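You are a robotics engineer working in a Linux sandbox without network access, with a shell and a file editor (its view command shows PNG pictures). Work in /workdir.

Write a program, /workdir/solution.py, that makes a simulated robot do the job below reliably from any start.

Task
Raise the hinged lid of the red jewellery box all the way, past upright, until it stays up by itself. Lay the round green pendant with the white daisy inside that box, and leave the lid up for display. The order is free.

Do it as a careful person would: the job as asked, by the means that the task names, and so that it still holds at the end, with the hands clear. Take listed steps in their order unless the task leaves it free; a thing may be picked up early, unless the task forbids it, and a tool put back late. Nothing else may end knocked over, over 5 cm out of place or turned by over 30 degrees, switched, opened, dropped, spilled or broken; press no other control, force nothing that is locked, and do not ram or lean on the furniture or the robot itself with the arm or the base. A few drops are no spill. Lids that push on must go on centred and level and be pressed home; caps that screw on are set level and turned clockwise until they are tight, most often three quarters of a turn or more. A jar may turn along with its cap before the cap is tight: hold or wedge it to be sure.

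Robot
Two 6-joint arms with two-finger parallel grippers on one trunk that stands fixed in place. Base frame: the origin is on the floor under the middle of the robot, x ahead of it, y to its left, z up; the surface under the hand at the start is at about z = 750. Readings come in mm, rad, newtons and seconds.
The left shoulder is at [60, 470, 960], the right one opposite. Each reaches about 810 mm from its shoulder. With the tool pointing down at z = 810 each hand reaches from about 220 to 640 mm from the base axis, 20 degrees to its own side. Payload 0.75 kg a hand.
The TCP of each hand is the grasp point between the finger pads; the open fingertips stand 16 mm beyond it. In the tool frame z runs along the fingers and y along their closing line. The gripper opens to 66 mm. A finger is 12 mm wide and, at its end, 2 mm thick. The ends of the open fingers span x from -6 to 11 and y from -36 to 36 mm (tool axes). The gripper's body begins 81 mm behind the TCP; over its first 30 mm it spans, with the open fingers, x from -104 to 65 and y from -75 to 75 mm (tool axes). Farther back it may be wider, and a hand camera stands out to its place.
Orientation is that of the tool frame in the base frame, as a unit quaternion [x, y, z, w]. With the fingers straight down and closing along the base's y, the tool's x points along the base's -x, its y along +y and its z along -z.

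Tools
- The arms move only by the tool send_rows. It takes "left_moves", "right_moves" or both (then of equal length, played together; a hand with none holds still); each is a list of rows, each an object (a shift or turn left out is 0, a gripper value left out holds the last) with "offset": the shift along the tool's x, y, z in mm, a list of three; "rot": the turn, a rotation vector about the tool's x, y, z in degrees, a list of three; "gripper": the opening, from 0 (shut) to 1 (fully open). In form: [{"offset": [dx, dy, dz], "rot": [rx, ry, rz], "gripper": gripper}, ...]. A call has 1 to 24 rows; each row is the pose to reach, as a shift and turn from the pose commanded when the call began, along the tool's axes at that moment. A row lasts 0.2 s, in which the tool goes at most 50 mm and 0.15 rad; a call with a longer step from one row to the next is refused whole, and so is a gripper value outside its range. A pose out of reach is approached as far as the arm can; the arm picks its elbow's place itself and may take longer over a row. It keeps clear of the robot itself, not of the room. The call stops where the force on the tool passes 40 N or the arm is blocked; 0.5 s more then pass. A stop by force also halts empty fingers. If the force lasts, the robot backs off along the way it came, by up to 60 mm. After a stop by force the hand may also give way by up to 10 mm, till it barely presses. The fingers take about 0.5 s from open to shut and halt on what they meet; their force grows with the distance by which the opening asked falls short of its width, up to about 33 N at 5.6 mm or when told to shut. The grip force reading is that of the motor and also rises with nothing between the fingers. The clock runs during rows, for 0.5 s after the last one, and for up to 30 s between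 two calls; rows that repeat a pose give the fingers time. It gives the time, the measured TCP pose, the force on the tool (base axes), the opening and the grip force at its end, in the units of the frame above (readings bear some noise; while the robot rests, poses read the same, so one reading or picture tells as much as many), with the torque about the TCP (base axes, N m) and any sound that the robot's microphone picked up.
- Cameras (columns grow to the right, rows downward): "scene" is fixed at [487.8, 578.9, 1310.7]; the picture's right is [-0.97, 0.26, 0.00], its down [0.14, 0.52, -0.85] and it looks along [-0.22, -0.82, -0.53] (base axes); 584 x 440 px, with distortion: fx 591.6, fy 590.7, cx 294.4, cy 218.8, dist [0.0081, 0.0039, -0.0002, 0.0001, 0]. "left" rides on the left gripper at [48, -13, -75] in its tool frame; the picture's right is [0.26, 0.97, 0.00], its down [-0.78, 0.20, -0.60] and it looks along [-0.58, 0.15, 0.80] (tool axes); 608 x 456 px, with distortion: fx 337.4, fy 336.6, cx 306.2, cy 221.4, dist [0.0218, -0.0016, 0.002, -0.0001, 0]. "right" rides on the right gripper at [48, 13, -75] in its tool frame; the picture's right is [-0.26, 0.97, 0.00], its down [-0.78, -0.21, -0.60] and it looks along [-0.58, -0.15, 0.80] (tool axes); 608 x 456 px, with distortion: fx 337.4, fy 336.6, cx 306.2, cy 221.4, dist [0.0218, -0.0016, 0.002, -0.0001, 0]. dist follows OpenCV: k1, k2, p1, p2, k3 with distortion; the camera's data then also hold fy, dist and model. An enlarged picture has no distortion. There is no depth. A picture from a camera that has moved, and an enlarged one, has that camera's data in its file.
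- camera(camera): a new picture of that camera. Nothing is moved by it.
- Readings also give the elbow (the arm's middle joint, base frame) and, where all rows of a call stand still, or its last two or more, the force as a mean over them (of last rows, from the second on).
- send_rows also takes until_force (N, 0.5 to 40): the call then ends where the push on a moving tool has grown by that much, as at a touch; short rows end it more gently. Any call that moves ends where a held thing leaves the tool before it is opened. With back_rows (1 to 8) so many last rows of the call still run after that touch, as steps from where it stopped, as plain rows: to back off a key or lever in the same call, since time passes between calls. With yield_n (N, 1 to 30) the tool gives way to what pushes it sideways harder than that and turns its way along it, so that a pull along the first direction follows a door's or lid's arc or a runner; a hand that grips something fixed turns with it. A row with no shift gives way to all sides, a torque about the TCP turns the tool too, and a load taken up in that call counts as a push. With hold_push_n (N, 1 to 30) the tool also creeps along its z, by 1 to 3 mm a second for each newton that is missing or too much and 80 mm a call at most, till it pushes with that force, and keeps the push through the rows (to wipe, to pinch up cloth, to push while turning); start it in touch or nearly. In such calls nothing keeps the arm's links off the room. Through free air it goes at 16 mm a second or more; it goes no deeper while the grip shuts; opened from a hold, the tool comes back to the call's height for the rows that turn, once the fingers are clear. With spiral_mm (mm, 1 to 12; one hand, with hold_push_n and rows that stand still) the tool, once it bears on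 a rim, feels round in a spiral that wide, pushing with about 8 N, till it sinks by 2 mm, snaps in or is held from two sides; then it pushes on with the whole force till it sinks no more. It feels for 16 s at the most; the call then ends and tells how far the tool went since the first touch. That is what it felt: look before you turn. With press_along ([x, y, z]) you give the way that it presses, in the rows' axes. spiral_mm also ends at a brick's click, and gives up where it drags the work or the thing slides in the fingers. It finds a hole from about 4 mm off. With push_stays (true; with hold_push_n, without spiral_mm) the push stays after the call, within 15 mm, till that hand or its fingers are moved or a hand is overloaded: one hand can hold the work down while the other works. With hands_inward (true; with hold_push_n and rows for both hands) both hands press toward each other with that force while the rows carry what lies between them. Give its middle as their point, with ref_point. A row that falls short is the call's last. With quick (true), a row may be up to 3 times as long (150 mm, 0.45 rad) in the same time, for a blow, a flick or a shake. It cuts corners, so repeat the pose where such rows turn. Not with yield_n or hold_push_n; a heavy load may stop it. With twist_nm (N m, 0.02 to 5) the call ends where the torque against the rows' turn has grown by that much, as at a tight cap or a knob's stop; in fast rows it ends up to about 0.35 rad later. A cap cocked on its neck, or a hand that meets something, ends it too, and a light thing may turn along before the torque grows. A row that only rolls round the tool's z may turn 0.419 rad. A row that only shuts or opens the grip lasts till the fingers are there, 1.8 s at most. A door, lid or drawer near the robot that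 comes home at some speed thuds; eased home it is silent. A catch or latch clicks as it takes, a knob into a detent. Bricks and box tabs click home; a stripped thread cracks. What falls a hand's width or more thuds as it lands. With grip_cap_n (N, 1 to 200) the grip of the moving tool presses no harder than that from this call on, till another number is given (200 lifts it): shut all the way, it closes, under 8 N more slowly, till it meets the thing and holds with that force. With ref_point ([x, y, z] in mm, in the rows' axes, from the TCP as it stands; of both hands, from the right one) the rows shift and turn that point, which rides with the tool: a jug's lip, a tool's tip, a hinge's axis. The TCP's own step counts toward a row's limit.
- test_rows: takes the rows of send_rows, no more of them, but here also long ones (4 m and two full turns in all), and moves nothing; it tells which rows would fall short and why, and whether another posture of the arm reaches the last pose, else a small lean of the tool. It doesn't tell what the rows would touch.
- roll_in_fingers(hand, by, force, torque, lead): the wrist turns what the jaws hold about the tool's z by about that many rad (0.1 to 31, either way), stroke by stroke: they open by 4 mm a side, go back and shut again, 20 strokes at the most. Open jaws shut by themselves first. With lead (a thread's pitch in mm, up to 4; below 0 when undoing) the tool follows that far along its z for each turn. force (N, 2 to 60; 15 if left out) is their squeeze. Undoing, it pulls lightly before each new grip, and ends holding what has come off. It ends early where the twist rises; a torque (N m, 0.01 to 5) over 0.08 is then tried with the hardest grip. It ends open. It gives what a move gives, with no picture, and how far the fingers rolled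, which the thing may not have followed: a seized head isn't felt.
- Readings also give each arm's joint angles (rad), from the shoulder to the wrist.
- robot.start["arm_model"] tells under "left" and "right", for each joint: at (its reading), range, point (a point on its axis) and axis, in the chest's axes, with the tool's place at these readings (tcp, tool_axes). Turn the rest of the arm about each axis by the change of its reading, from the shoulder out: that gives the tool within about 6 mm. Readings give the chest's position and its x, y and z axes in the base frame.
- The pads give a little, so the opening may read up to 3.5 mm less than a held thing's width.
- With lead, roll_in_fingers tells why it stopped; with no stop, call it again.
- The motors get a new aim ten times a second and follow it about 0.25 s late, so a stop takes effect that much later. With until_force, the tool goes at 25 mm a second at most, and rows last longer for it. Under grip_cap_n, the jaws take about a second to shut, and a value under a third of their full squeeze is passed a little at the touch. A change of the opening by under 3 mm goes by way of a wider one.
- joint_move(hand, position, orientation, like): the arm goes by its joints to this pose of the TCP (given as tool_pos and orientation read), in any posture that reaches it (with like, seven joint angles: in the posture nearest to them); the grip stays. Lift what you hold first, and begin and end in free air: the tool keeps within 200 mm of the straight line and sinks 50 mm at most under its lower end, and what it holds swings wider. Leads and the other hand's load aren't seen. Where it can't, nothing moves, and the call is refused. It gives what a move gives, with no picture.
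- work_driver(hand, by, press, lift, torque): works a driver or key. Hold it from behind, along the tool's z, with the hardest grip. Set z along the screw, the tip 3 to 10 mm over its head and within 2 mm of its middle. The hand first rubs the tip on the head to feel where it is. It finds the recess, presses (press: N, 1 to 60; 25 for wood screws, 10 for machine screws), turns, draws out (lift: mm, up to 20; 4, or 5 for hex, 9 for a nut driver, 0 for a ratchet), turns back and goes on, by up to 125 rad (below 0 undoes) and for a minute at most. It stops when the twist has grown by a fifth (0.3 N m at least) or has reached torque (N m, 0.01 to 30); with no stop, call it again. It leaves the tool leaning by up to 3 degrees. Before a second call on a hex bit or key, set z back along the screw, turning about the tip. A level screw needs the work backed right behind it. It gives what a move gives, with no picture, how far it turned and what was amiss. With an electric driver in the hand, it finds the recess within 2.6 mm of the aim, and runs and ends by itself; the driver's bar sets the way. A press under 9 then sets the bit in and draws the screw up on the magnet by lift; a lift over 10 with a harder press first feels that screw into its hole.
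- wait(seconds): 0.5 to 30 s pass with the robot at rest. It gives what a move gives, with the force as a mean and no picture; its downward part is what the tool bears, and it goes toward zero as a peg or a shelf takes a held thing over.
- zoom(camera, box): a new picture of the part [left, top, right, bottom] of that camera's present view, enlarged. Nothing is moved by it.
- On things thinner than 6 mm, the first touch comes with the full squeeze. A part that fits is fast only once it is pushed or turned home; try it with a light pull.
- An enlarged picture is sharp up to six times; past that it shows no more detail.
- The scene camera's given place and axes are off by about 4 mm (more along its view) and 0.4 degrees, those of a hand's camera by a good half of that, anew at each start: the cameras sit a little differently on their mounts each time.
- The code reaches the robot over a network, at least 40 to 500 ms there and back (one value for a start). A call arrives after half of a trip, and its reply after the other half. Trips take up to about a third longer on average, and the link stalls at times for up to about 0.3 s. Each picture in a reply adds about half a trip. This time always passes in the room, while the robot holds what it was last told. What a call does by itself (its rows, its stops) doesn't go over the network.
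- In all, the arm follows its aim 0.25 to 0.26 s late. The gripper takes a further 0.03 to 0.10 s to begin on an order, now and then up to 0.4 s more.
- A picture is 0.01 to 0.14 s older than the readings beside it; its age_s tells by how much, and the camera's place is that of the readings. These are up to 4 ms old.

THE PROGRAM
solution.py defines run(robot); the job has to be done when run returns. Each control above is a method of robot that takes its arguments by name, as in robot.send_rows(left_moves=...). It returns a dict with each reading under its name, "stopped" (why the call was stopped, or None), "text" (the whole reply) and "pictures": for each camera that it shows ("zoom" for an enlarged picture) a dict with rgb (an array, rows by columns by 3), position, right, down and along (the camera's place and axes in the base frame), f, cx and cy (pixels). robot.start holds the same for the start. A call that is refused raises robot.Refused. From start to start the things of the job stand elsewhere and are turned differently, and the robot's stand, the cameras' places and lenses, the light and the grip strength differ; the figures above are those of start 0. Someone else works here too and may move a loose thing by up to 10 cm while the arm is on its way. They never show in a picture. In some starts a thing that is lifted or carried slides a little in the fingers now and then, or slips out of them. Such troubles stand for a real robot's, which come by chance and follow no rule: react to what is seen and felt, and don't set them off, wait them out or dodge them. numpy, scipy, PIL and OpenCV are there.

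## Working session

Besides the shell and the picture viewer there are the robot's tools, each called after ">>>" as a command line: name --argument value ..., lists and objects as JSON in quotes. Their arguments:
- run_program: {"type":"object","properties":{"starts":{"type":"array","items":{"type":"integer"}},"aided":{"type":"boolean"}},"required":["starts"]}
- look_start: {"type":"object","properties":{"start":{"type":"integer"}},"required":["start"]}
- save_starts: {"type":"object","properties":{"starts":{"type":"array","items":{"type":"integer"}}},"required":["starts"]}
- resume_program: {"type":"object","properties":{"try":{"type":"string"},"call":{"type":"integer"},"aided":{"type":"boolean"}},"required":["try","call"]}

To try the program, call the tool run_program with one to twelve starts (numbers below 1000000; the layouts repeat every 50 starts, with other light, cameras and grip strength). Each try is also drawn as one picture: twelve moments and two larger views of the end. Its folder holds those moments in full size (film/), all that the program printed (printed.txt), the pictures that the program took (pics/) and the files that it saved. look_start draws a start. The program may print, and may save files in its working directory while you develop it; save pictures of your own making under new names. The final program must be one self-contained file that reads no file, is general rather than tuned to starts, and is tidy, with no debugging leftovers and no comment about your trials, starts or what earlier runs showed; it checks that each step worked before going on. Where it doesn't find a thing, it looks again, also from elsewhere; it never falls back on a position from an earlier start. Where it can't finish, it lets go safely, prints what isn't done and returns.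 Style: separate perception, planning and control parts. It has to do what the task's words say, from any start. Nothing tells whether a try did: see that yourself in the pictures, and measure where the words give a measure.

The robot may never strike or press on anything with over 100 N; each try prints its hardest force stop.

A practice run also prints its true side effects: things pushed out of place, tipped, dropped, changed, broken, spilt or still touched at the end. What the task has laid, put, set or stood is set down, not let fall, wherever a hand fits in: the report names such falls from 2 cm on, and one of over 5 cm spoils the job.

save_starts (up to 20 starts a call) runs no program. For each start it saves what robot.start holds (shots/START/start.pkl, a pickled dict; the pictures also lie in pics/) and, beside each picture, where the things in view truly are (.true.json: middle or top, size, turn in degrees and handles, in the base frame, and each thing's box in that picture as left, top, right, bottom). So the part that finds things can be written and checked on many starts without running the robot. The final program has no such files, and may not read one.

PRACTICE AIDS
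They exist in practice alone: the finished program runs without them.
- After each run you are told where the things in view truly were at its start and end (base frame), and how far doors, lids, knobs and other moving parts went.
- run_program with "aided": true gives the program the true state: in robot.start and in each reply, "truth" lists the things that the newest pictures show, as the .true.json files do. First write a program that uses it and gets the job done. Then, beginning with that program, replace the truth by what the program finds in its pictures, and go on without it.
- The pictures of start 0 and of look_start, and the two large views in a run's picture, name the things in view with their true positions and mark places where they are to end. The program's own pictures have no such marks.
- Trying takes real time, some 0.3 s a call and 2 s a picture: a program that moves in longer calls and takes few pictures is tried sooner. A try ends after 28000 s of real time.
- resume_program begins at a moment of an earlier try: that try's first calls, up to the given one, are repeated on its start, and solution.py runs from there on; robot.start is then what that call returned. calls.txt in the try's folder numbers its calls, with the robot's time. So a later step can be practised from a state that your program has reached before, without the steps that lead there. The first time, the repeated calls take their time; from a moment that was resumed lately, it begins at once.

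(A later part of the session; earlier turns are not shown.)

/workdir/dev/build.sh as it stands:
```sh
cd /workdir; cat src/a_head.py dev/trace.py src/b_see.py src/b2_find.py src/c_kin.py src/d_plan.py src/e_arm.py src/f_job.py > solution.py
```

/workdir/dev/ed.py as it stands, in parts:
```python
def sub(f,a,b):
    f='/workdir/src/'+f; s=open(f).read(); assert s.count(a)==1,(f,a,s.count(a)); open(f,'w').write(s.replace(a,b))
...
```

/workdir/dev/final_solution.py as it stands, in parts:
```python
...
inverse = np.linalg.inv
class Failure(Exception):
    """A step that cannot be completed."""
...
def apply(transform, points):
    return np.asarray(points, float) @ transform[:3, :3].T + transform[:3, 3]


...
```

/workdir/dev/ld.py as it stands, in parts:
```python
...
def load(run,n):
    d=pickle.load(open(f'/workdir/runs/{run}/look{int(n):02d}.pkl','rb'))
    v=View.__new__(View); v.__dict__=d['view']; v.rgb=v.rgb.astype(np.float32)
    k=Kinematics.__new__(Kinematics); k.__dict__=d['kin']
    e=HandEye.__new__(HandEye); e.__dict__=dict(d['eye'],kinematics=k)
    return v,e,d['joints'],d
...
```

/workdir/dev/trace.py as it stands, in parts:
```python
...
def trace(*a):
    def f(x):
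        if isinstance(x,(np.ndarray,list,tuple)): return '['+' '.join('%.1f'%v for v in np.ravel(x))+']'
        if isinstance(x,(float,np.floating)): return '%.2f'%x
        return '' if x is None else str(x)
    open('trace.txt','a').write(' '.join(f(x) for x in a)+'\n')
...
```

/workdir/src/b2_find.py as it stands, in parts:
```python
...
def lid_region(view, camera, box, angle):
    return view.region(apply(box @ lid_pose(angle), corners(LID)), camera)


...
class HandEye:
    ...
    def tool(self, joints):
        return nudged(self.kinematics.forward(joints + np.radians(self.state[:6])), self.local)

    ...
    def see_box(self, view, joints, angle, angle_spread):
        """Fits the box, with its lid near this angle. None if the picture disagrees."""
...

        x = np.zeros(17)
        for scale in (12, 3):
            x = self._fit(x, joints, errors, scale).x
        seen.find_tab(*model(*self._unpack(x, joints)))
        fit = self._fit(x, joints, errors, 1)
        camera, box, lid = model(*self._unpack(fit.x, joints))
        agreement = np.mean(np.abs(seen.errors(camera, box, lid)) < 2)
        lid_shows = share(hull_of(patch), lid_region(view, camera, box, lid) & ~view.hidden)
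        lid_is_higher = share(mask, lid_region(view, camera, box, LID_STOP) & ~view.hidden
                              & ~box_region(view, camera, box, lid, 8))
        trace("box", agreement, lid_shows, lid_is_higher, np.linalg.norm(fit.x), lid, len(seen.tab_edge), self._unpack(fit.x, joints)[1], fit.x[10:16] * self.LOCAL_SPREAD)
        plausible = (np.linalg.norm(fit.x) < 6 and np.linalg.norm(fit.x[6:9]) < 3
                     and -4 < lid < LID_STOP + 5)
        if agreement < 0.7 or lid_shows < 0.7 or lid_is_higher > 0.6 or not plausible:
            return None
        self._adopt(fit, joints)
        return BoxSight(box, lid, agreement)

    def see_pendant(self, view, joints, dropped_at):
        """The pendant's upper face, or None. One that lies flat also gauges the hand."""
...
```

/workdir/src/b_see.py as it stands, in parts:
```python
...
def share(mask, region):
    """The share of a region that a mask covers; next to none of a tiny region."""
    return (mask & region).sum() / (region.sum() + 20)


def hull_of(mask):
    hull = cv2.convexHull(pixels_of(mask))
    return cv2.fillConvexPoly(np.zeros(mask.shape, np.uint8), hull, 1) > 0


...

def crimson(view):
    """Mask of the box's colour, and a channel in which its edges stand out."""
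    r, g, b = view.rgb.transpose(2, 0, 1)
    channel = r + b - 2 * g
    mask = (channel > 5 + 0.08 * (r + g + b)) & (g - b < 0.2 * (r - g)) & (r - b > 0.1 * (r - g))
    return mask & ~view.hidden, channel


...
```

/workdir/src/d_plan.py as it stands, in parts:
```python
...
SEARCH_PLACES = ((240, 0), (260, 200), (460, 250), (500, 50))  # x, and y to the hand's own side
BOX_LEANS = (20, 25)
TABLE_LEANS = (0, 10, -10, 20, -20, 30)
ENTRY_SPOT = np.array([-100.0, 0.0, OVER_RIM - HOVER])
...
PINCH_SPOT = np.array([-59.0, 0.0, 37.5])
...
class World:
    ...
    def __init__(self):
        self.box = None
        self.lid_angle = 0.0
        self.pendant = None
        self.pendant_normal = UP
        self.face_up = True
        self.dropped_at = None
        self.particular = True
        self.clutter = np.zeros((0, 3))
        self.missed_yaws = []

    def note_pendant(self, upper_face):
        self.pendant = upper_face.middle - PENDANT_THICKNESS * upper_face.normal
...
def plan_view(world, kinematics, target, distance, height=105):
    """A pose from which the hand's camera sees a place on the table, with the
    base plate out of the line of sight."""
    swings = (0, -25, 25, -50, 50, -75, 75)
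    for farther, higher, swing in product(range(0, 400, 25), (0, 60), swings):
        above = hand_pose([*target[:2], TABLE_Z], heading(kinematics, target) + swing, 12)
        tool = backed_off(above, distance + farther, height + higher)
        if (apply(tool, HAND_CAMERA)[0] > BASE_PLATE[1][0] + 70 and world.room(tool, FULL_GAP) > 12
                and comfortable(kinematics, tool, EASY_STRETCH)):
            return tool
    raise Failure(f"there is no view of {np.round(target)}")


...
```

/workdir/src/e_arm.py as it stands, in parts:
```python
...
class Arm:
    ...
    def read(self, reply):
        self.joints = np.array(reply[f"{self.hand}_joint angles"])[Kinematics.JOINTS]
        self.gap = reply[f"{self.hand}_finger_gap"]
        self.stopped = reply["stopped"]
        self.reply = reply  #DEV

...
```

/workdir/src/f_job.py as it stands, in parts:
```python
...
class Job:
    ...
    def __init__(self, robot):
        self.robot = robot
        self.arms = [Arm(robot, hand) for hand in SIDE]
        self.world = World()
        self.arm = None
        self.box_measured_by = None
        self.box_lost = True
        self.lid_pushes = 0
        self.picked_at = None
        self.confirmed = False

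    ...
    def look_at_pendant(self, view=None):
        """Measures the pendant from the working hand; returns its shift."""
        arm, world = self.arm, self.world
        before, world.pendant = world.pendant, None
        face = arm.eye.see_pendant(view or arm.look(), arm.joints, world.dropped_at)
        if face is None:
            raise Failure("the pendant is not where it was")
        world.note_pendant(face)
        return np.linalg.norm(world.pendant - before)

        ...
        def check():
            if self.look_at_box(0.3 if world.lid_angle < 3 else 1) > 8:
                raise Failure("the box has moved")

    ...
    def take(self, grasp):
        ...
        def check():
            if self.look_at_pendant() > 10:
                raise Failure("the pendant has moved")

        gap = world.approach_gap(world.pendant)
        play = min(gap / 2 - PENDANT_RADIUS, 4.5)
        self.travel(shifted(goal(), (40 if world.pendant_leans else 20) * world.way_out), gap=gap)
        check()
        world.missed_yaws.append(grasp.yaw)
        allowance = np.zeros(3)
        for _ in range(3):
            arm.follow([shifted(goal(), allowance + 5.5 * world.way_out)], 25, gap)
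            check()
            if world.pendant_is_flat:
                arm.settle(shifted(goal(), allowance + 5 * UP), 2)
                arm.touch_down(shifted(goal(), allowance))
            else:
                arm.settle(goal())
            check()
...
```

View /workdir/dev/m.png

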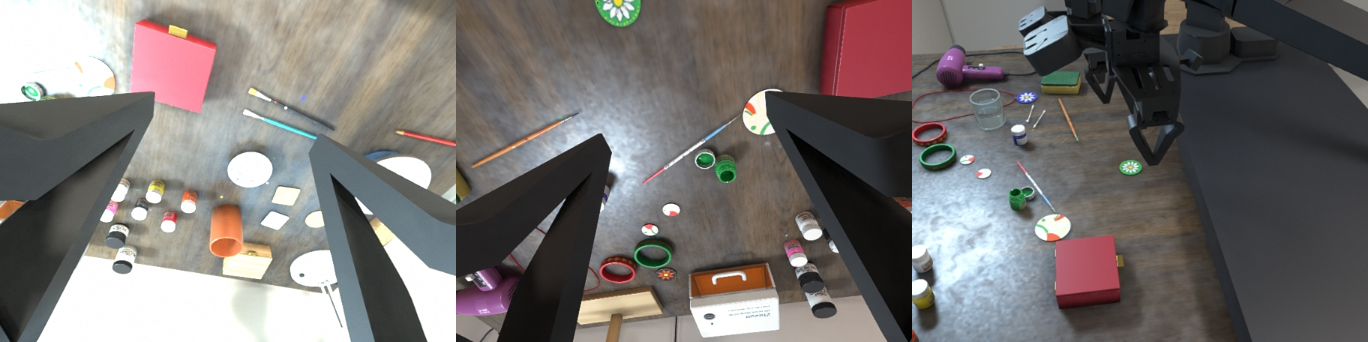

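```bash
cd /workdir && cp -r src src_v3 && cat dev/trace.py | head -40; cat > dev/expo.py <<'E'
"""Re-run perception on stored looks with changed exposure."""
exec(open('dev/ld.py').read())
import copy,re
from multiprocessing import Pool
def cases(pat):
    for f in sorted(glob.glob(f'/workdir/runs/{pat}/trace.txt')):
        run=f.split('/')[-2]; L=open(f).read().splitlines()
        for i,l in enumerate(L[:-1]):
            if l.startswith('look '):
                n=int(l.split()[1]); nx=L[i+1].split()
                if n>40: break
                fail=any(x.startswith('FAIL') for x in L[i+1:i+4])
                if fail: continue
                if nx[0]=='box': yield run,n,'box',float(nx[5])
                elif nx[0]=='disc': yield run,n,'pend',0
def expose(v,g):
    w=copy.copy(v); w.rgb=(255*np.minimum((v.rgb.clip(0,255)/255)**2.2*g,1)**(1/2.2)).astype(np.float32); return w
def one(a):
    run,n,kind,lid=a
    v,e,j,d=load(run,n); out=[]
    for g in GAINS:
        ee=copy.deepcopy(e); log=[]; S.trace=lambda *a: log.append(a)
        w=expose(v,g)
        if kind=='box':
            r=ee.see_box(w,j,float(np.clip(lid,0,105)),1 if lid<5 else 3)
            val=None if r is None else np.r_[apply(inverse(ee.tool(j))@r.pose,PINCH_SPOT),r.angle]
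            note=np.round(log[-1][1:5],2).tolist() if log else None
        else:
            r=ee.see_pendant(w,j,ee.tool(j)[:3,3])
            val=None if r is None else np.r_[apply(inverse(ee.tool(j)),r.middle),0]
            note=[(l[0],round(float(l[-1] if l[0]=='disc' else l[1]),2)) for l in log]
        out.append((val,note))
    return a,float(np.median(v.rgb)),round(e.tool(j)[2,3]-750),out
if __name__=='__main__':
    GAINS=[1]+[float(x) for x in sys.argv[2:]]
    C=list(cases(sys.argv[1]))
    with Pool() as p: R=p.map(one,C)
    for k,g in enumerate(GAINS[1:],1):
        for kind in ('box','pend'):
            rs=[r for r in R if r[0][2]==kind and r[3][0][0] is not None]
            lost=[r for r in rs if r[3][k][0] is None]
            dv=np.array([np.abs(r[3][k][0]-r[3][0][0]) for r in rs if r[3][k][0] is not None])
            print('gain',g,kind,len(rs),'lost',len(lost),'p90',np.percentile(dv,90,axis=0),'max',dv.max(0))
            for r in lost[:10]: print('   ',r[0][0]+':'+str(r[0][1]),r[0][3],'med',round(r[1]),'z',r[2],r[3][k][1])
E
nproc; python3 - <<'E'
exec(open('/workdir/dev/ed.py').read())
sub('b2_find.py','''        lid_shows = share(hull_of(patch), lid_region(view, camera, box, lid) & ~view.hidden)
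''','''        lid_shows = share(hull_of(patch), lid_region(view, camera, box, lid) & ~view.hidden
                          & ~glare(view))
''')
sub('b_see.py','''def crimson(view):''','''def glare(view):
    """Mask of what is too bright to show its colour."""
    return view.rgb.min(2) > 200


def crimson(view):''')
E
sh dev/build.sh; export OMP_NUM_THREADS=1 OPENBLAS_NUM_THREADS=1; time python3 dev/expo.py '023_*' 3 0.3
```

```text
import pickle, copy
_kept=[0]
def trace(*a):
    def f(x):
        if isinstance(x,(np.ndarray,list,tuple)): return '['+' '.join('%.1f'%v for v in np.ravel(x))+']'
        if isinstance(x,(float,np.floating)): return '%.2f'%x
        return '' if x is None else str(x)
    open('trace.txt','a').write(' '.join(f(x) for x in a)+'\n')
def keep(arm,view):
    v=copy.copy(view); v.rgb=view.rgb.astype(np.float16); e=arm.eye
    pickle.dump(dict(view=v.__dict__,hand=arm.hand,joints=arm.joints,gap=arm.gap,kin=arm.kinematics.__dict__,eye={k:x for k,x in e.__dict__.items() if k!='kinematics'}),open('look%02d.pkl'%_kept[0],'wb'))
    trace('look',_kept[0],arm.hand,arm.reply['t'],arm.tip); _kept[0]+=1

import sys
def lagdata(arm,j0,c0,commands):
    pickle.dump(dict(hand=arm.hand,j0=j0,c0=c0,commands=np.array(commands),j=arm.joints,known=arm.command_known,who=(sys._getframe(2).f_code.co_name,sys._getframe(3).f_code.co_name)),open('lag.pkl','ab'))
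2
gain 3.0 box 92 lost 1 p90 [0.3 0.2 0.6 0.4] max [0.7 0.6 1.2 1.6]
    023_start157:0 0.35 med 89 z 121 [0.66, 0.99, 0.01, 1.62]
gain 3.0 pend 66 lost 0 p90 [0.9 0.1 2.5 0. ] max [1.6 0.2 4.5 0. ]
gain 0.3 box 92 lost 0 p90 [0.3 0.1 0.2 0.2] max [0.9 0.4 1.1 0.5]
gain 0.3 pend 66 lost 0 p90 [0. 0. 0. 0.] max [0. 0. 0. 0.]
real	1m31.184s
user	2m44.198s
sys	0m0.844s
```

```bash
cd /workdir && python3 - <<'E'
exec(open('/workdir/dev/ed.py').read())
sub('d_plan.py','''    base plate out of the line of sight."""
    swings = (0, -25, 25, -50, 50, -75, 75)
''','''    base plate out of the line of sight. When looks keep failing, as they do
    against the light, it looks from another side."""
    side = VIEW_SIDES[world.failed_looks % len(VIEW_SIDES)]
    swings = sorted(range(-75, 76, 25), key=lambda swing: abs(swing - side))
''')
sub('d_plan.py','''BOX_LEANS = (20, 25)
''','''VIEW_SIDES = (0, 0, 50, -50, 25, -25)
BOX_LEANS = (20, 25)
''')
sub('d_plan.py','''        self.missed_yaws = []
''','''        self.missed_yaws = []
        self.failed_looks = 0
''')
sub('f_job.py','''            self.box_lost = True
            raise Failure("the box is not where it was")''','''            self.box_lost = True
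            world.failed_looks += 1
            raise Failure("the box is not where it was")''')
sub('f_job.py','''        if face is None:
            raise Failure("the pendant is not where it was")''','''        if face is None:
            world.failed_looks += 1
            raise Failure("the pendant is not where it was")''')
sub('f_job.py','''        check()
        world.missed_yaws.append(grasp.yaw)
''','''        world.missed_yaws.append(grasp.yaw)
        check()
''')
E
sh dev/build.sh; export OMP_NUM_THREADS=1 OPENBLAS_NUM_THREADS=1; time python3 dev/expo.py '023_*' 7
```

```text
gain 7.0 box 92 lost 15 p90 [0.4 0.4 1.  0.9] max [4.3 3.7 1.9 2.3]
    023_start152:0 -0.23 med 66 z 121 [0.68, 0.98, 0.01, 1.04]
    023_start157:0 0.35 med 89 z 121 [0.52, 0.99, 0.01, 1.76]
    023_start164:0 0.03 med 77 z 121 [0.65, 0.99, 0.0, 0.72]
    023_start172:0 -0.02 med 91 z 121 [0.57, 0.99, 0.0, 1.48]
    023_start172:3 101.9 med 74 z 122 [0.64, 1.0, 0.0, 1.0]
    023_start172:5 105.14 med 79 z 122 [0.61, 1.0, 0.0, 0.85]
    023_start172:6 105.66 med 94 z 121 [0.4, 1.0, 0.0, 1.91]
    023_start172:13 105.58 med 86 z 121 [0.53, 1.0, 0.0, 0.56]
    023_start178:11 105.41 med 97 z 61 [0.68, 0.98, 0.0, 2.29]
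    023_start178:13 105.55 med 97 z 121 [0.45, 1.0, 0.0, 3.07]
gain 7.0 pend 66 lost 1 p90 [3.5 0.4 7.4 0. ] max [5.8 0.9 9.7 0. ]
    023_start172:9 0 med 61 z 25 []
real	0m53.702s
user	1m40.059s
sys	0m0.795s
```

>>> run_program --starts '[177]'

```text
start 177: the program ran to its end; ended at 96 s after 63 calls; force stops 0; side effects: none; picture: runs/025_start177/film.png
truly, at the start (base frame, mm): red jewellery box lid middle [389.0, 120.0, 788.0], turned to -0.0 degrees (shut 0.0, open 105.0); daisy pendant middle [286.0, -151.0, 751.0], turned 172.0 degrees; red jewellery box inside top [390.0, 120.0, 755.0], turned -90.0 degrees; half-painted pendant middle [450.0, -1.0, 751.0], turned -90.0 degrees; fine paint brush middle [486.0, -120.0, 753.0], turned 117.0 degrees; green paint jar lid middle [502.0, -97.0, 755.0], turned -90.0 degrees; green paint jar middle [518.0, -70.0, 768.0], turned -98.0 degrees; red jewellery box middle [390.0, 120.0, 767.0], turned -90.0 degrees; blue paint jar lid middle [525.0, -275.0, 785.0], turned -80.0 degrees; blue paint jar middle [525.0, -275.0, 768.0], turned -80.0 degrees; wooden liner brush middle [415.0, -345.0, 753.0], turned 103.0 degrees; red and white earring middle [597.0, -174.0, 751.0], turned 122.0 degrees; flat paint brush middle [405.0, 335.0, 754.0], turned -98.0 degrees; cotton bud middle [485.0, -360.0, 752.0], turned 70.0 degrees; resin brush middle [438.0, 335.0, 753.0], turned -94.0 degrees; red and green earring middle [638.0, -226.0, 751.0], turned -70.0 degrees
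truly, at the end (base frame, mm): red jewellery box lid middle [472.0, 119.0, 833.0], turned to 105.0 degrees (shut 0.0, open 105.0); daisy pendant middle [416.0, 109.0, 756.0], turned -170.0 degrees; red jewellery box inside top [404.0, 119.0, 755.0], turned -90.0 degrees; flat paint brush middle [405.0, 335.0, 754.0], turned -98.0 degrees; wooden liner brush middle [415.0, -345.0, 753.0], turned 103.0 degrees; sponge middle [430.0, -500.0, 766.0]; resin brush middle [438.0, 335.0, 753.0], turned -94.0 degrees; cotton bud middle [485.0, -360.0, 752.0], turned 70.0 degrees; cotton bud middle [508.0, -385.0, 752.0], turned 81.0 degrees; blue paint jar lid middle [525.0, -275.0, 785.0], turned -80.0 degrees; necklace middle [522.0, -462.0, 752.0], turned -90.0 degrees; blue paint jar middle [525.0, -275.0, 768.0], turned -80.0 degrees; mixing dish middle [540.0, 300.0, 763.0], turned -60.0 degrees; red jewellery box middle [404.0, 119.0, 767.0], turned -90.0 degrees; water glass middle [600.0, -365.0, 787.0], turned -90.0 degrees; fine paint brush middle [486.0, -120.0, 753.0], turned 117.0 degrees
truly, parts that move: red jewellery box lid turns from 0 (shut) to 105 (open) degrees: -0 at the start, -0 to 105 on the way, 105 at the end
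Setback: the pendant is not where it was
Done: the lid is up and the pendant lies in the box, face up.
```

```bash
cd /workdir && cat dev/tr.sh; grep -E '^(look|box|disc|pendant|FAIL|plan|gap|confirm|miss|laid)' runs/025_start177/trace.txt | cut -c1-130
```

```text
grep -E "^(FAIL|STOP|miss|laid|confirm|plan|look|leans)" runs/$1/trace.txt | cut -c1-${2:-75} | awk '/^look/{printf "%s ", $2; next}{print}'
look 0 left 10.10 [320.3 193.6 855.3]
box 0.80 0.96 0.01 0.79 -0.29 0 [-0.2 -0.1 -0.1 0.3 0.0 1.3 390.5 120.7 0.4 749.3] [-0.0 0.0 0.1 0.0 -0.0 0.0]
look 1 left 13.10 [311.3 119.0 803.4]
box 0.99 0.99 0.02 1.60 -0.11 71 [0.1 0.0 0.0 -1.0 -0.9 2.6 394.2 121.1 0.1 749.9] [-0.1 -0.2 -0.0 -0.0 0.0 0.1]
look 2 left 15.60 [335.7 119.8 782.4]
box 1.00 0.99 0.01 1.01 0.02 66 [0.1 0.0 0.1 -0.9 -0.9 2.6 393.8 122.0 0.0 749.2] [-0.0 -0.2 0.2 0.0 0.1 0.0]
gap left [335.4 121.0 782.2] 23.70 3.40 [0.7 0.4 -0.6]
gap left [483.5 120.5 883.2] 43.80 0.00 [4.1 -4.7 2.3]
look 3 left 42.40 [325.1 193.7 855.7]
box 0.84 1.00 0.00 2.56 105.52 98 [0.5 -0.1 0.2 -0.7 -0.8 2.7 403.7 117.9 0.2 749.4] [-0.1 0.1 -0.1 -0.1 0.1 -0.0]
plan left -79.82 25 16.40 [8.0 -8.0 5.0] -30 25 True
look 4 left 45.70 [293.4 -61.1 857.2]
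disc [284.5 -145.8 758.6] [-120.1 -263.3 9.2] [0.0 0.0 100.0] 0.99
pendant 1.00 2.35 [284.8 -145.5 750.6] [0.7 0.3 0.3 -1.1 -0.9 3.3 403.6 118.4 0.2 747.6] [-0.0 -0.0 -1.0 0.2 -0.0 -0.0]
plan left -79.82 25 15.17 [8.0 -8.0 5.0] -30 25 True
look 5 left 48.00 [287.1 -150.3 773.0]
FAIL the pendant is not where it was
look 6 left 52.20 [297.5 -36.2 920.2]
plan left -59.82 20 29.87 [8.0 -8.0 5.0] -40 20 True
look 7 left 54.50 [280.1 -2.2 854.5]
disc [303.6 -58.2 747.9] [-100.7 -176.2 0.4] [0.0 0.0 100.0] 0.84
pendant 0.93 0.73 [304.5 -58.3 750.7] [0.6 0.3 0.3 -1.2 -1.0 3.2 404.0 118.7 0.2 747.7] [-0.0 0.0 0.3 -0.0 -0.1 -0.0]
plan left -59.82 20 29.72 [8.0 -8.0 5.0] -40 20 True
look 8 left 56.80 [305.8 -60.4 770.0]
disc [304.3 -59.2 749.8] [-100.4 -177.6 2.1] [0.0 0.0 100.0] 0.91
pendant 0.94 0.96 [305.0 -59.0 750.9] [0.6 0.1 0.4 -1.3 -1.1 3.2 404.3 119.3 0.1 747.9] [-0.0 -0.0 0.5 -0.0 -0.1 0.0]
look 9 left 58.80 [306.7 -61.6 756.1]
disc [305.1 -59.1 750.9] [-99.6 -178.2 3.0] [0.0 0.0 100.0] 0.91
pendant 0.94 0.58 [305.8 -58.9 751.0] [0.5 0.1 0.4 -1.3 -1.1 3.1 404.6 119.6 0.1 748.0] [-0.0 -0.0 0.2 0.0 -0.1 -0.0]
look 10 left 64.00 [309.0 -63.8 750.3]
disc [305.8 -59.1 751.0] [-99.1 -178.6 3.0] [0.0 0.0 100.0] 0.89
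pendant 0.95 0.36 [306.2 -59.0 751.1] [0.5 0.1 0.5 -1.4 -1.2 3.0 404.8 119.8 0.1 748.1] [-0.0 -0.0 0.1 0.0 -0.1 0.0]
miss [-3.4 -0.4 -0.2]
look 11 left 67.30 [307.3 -59.7 752.8]
disc [305.9 -58.2 750.2] [-99.2 -177.9 2.1] [0.0 0.0 100.0] 0.89
pendant 0.94 0.80 [306.3 -58.2 751.1] [0.5 0.0 0.5 -1.4 -1.2 3.0 405.0 120.0 0.0 748.1] [-0.0 0.0 0.5 0.0 -0.1 0.0]
look 12 left 74.70 [306.4 -59.4 750.8]
disc [306.7 -58.8 751.7] [-98.4 -178.8 3.6] [0.0 0.0 100.0] 0.88
pendant 0.93 0.22 [306.8 -58.7 751.1] [0.4 0.0 0.5 -1.4 -1.2 3.0 405.0 120.1 0.0 748.1] [-0.0 -0.0 -0.0 0.0 -0.0 -0.0]
miss [1.9 0.6 -0.1]
gap left [307.7 -60.6 751.4] 46.90 18.90 [-2.7 6.4 0.0]
look 13 left 80.40 [305.9 113.9 792.5]
box 0.97 1.00 0.00 1.55 105.42 0 [0.4 0.0 0.6 -1.3 -1.2 3.0 405.3 120.9 -0.6 747.6] [-0.0 -0.0 -0.0 -0.0 0.3 0.0]
laid [-2.7 1.5 -1.2 0.5 0.4 -0.4]
look 14 left 87.20 [417.4 110.0 755.2]
gap left [417.7 109.3 756.0] 51.80 0.00 [1.2 -1.4 0.4]
look 15 left 92.80 [366.9 161.7 855.3]
box 0.85 1.00 0.00 1.16 105.85 62 [0.4 0.0 0.5 -1.3 -1.2 2.9 405.5 120.1 -0.3 748.0] [0.0 0.2 -0.3 -0.1 0.0 -0.1]
disc [415.3 112.3 758.4] [9.9 -7.7 10.4] [0.0 0.0 100.0] 0.98
pendant 1.00 1.34 [414.9 112.7 756.1] [0.4 0.0 0.6 -1.3 -1.2 3.0 405.1 120.4 -0.3 748.1] [0.0 -0.0 -0.8 0.1 0.1 0.0]
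confirm [9.4 -7.4 5.1] 105.85
```

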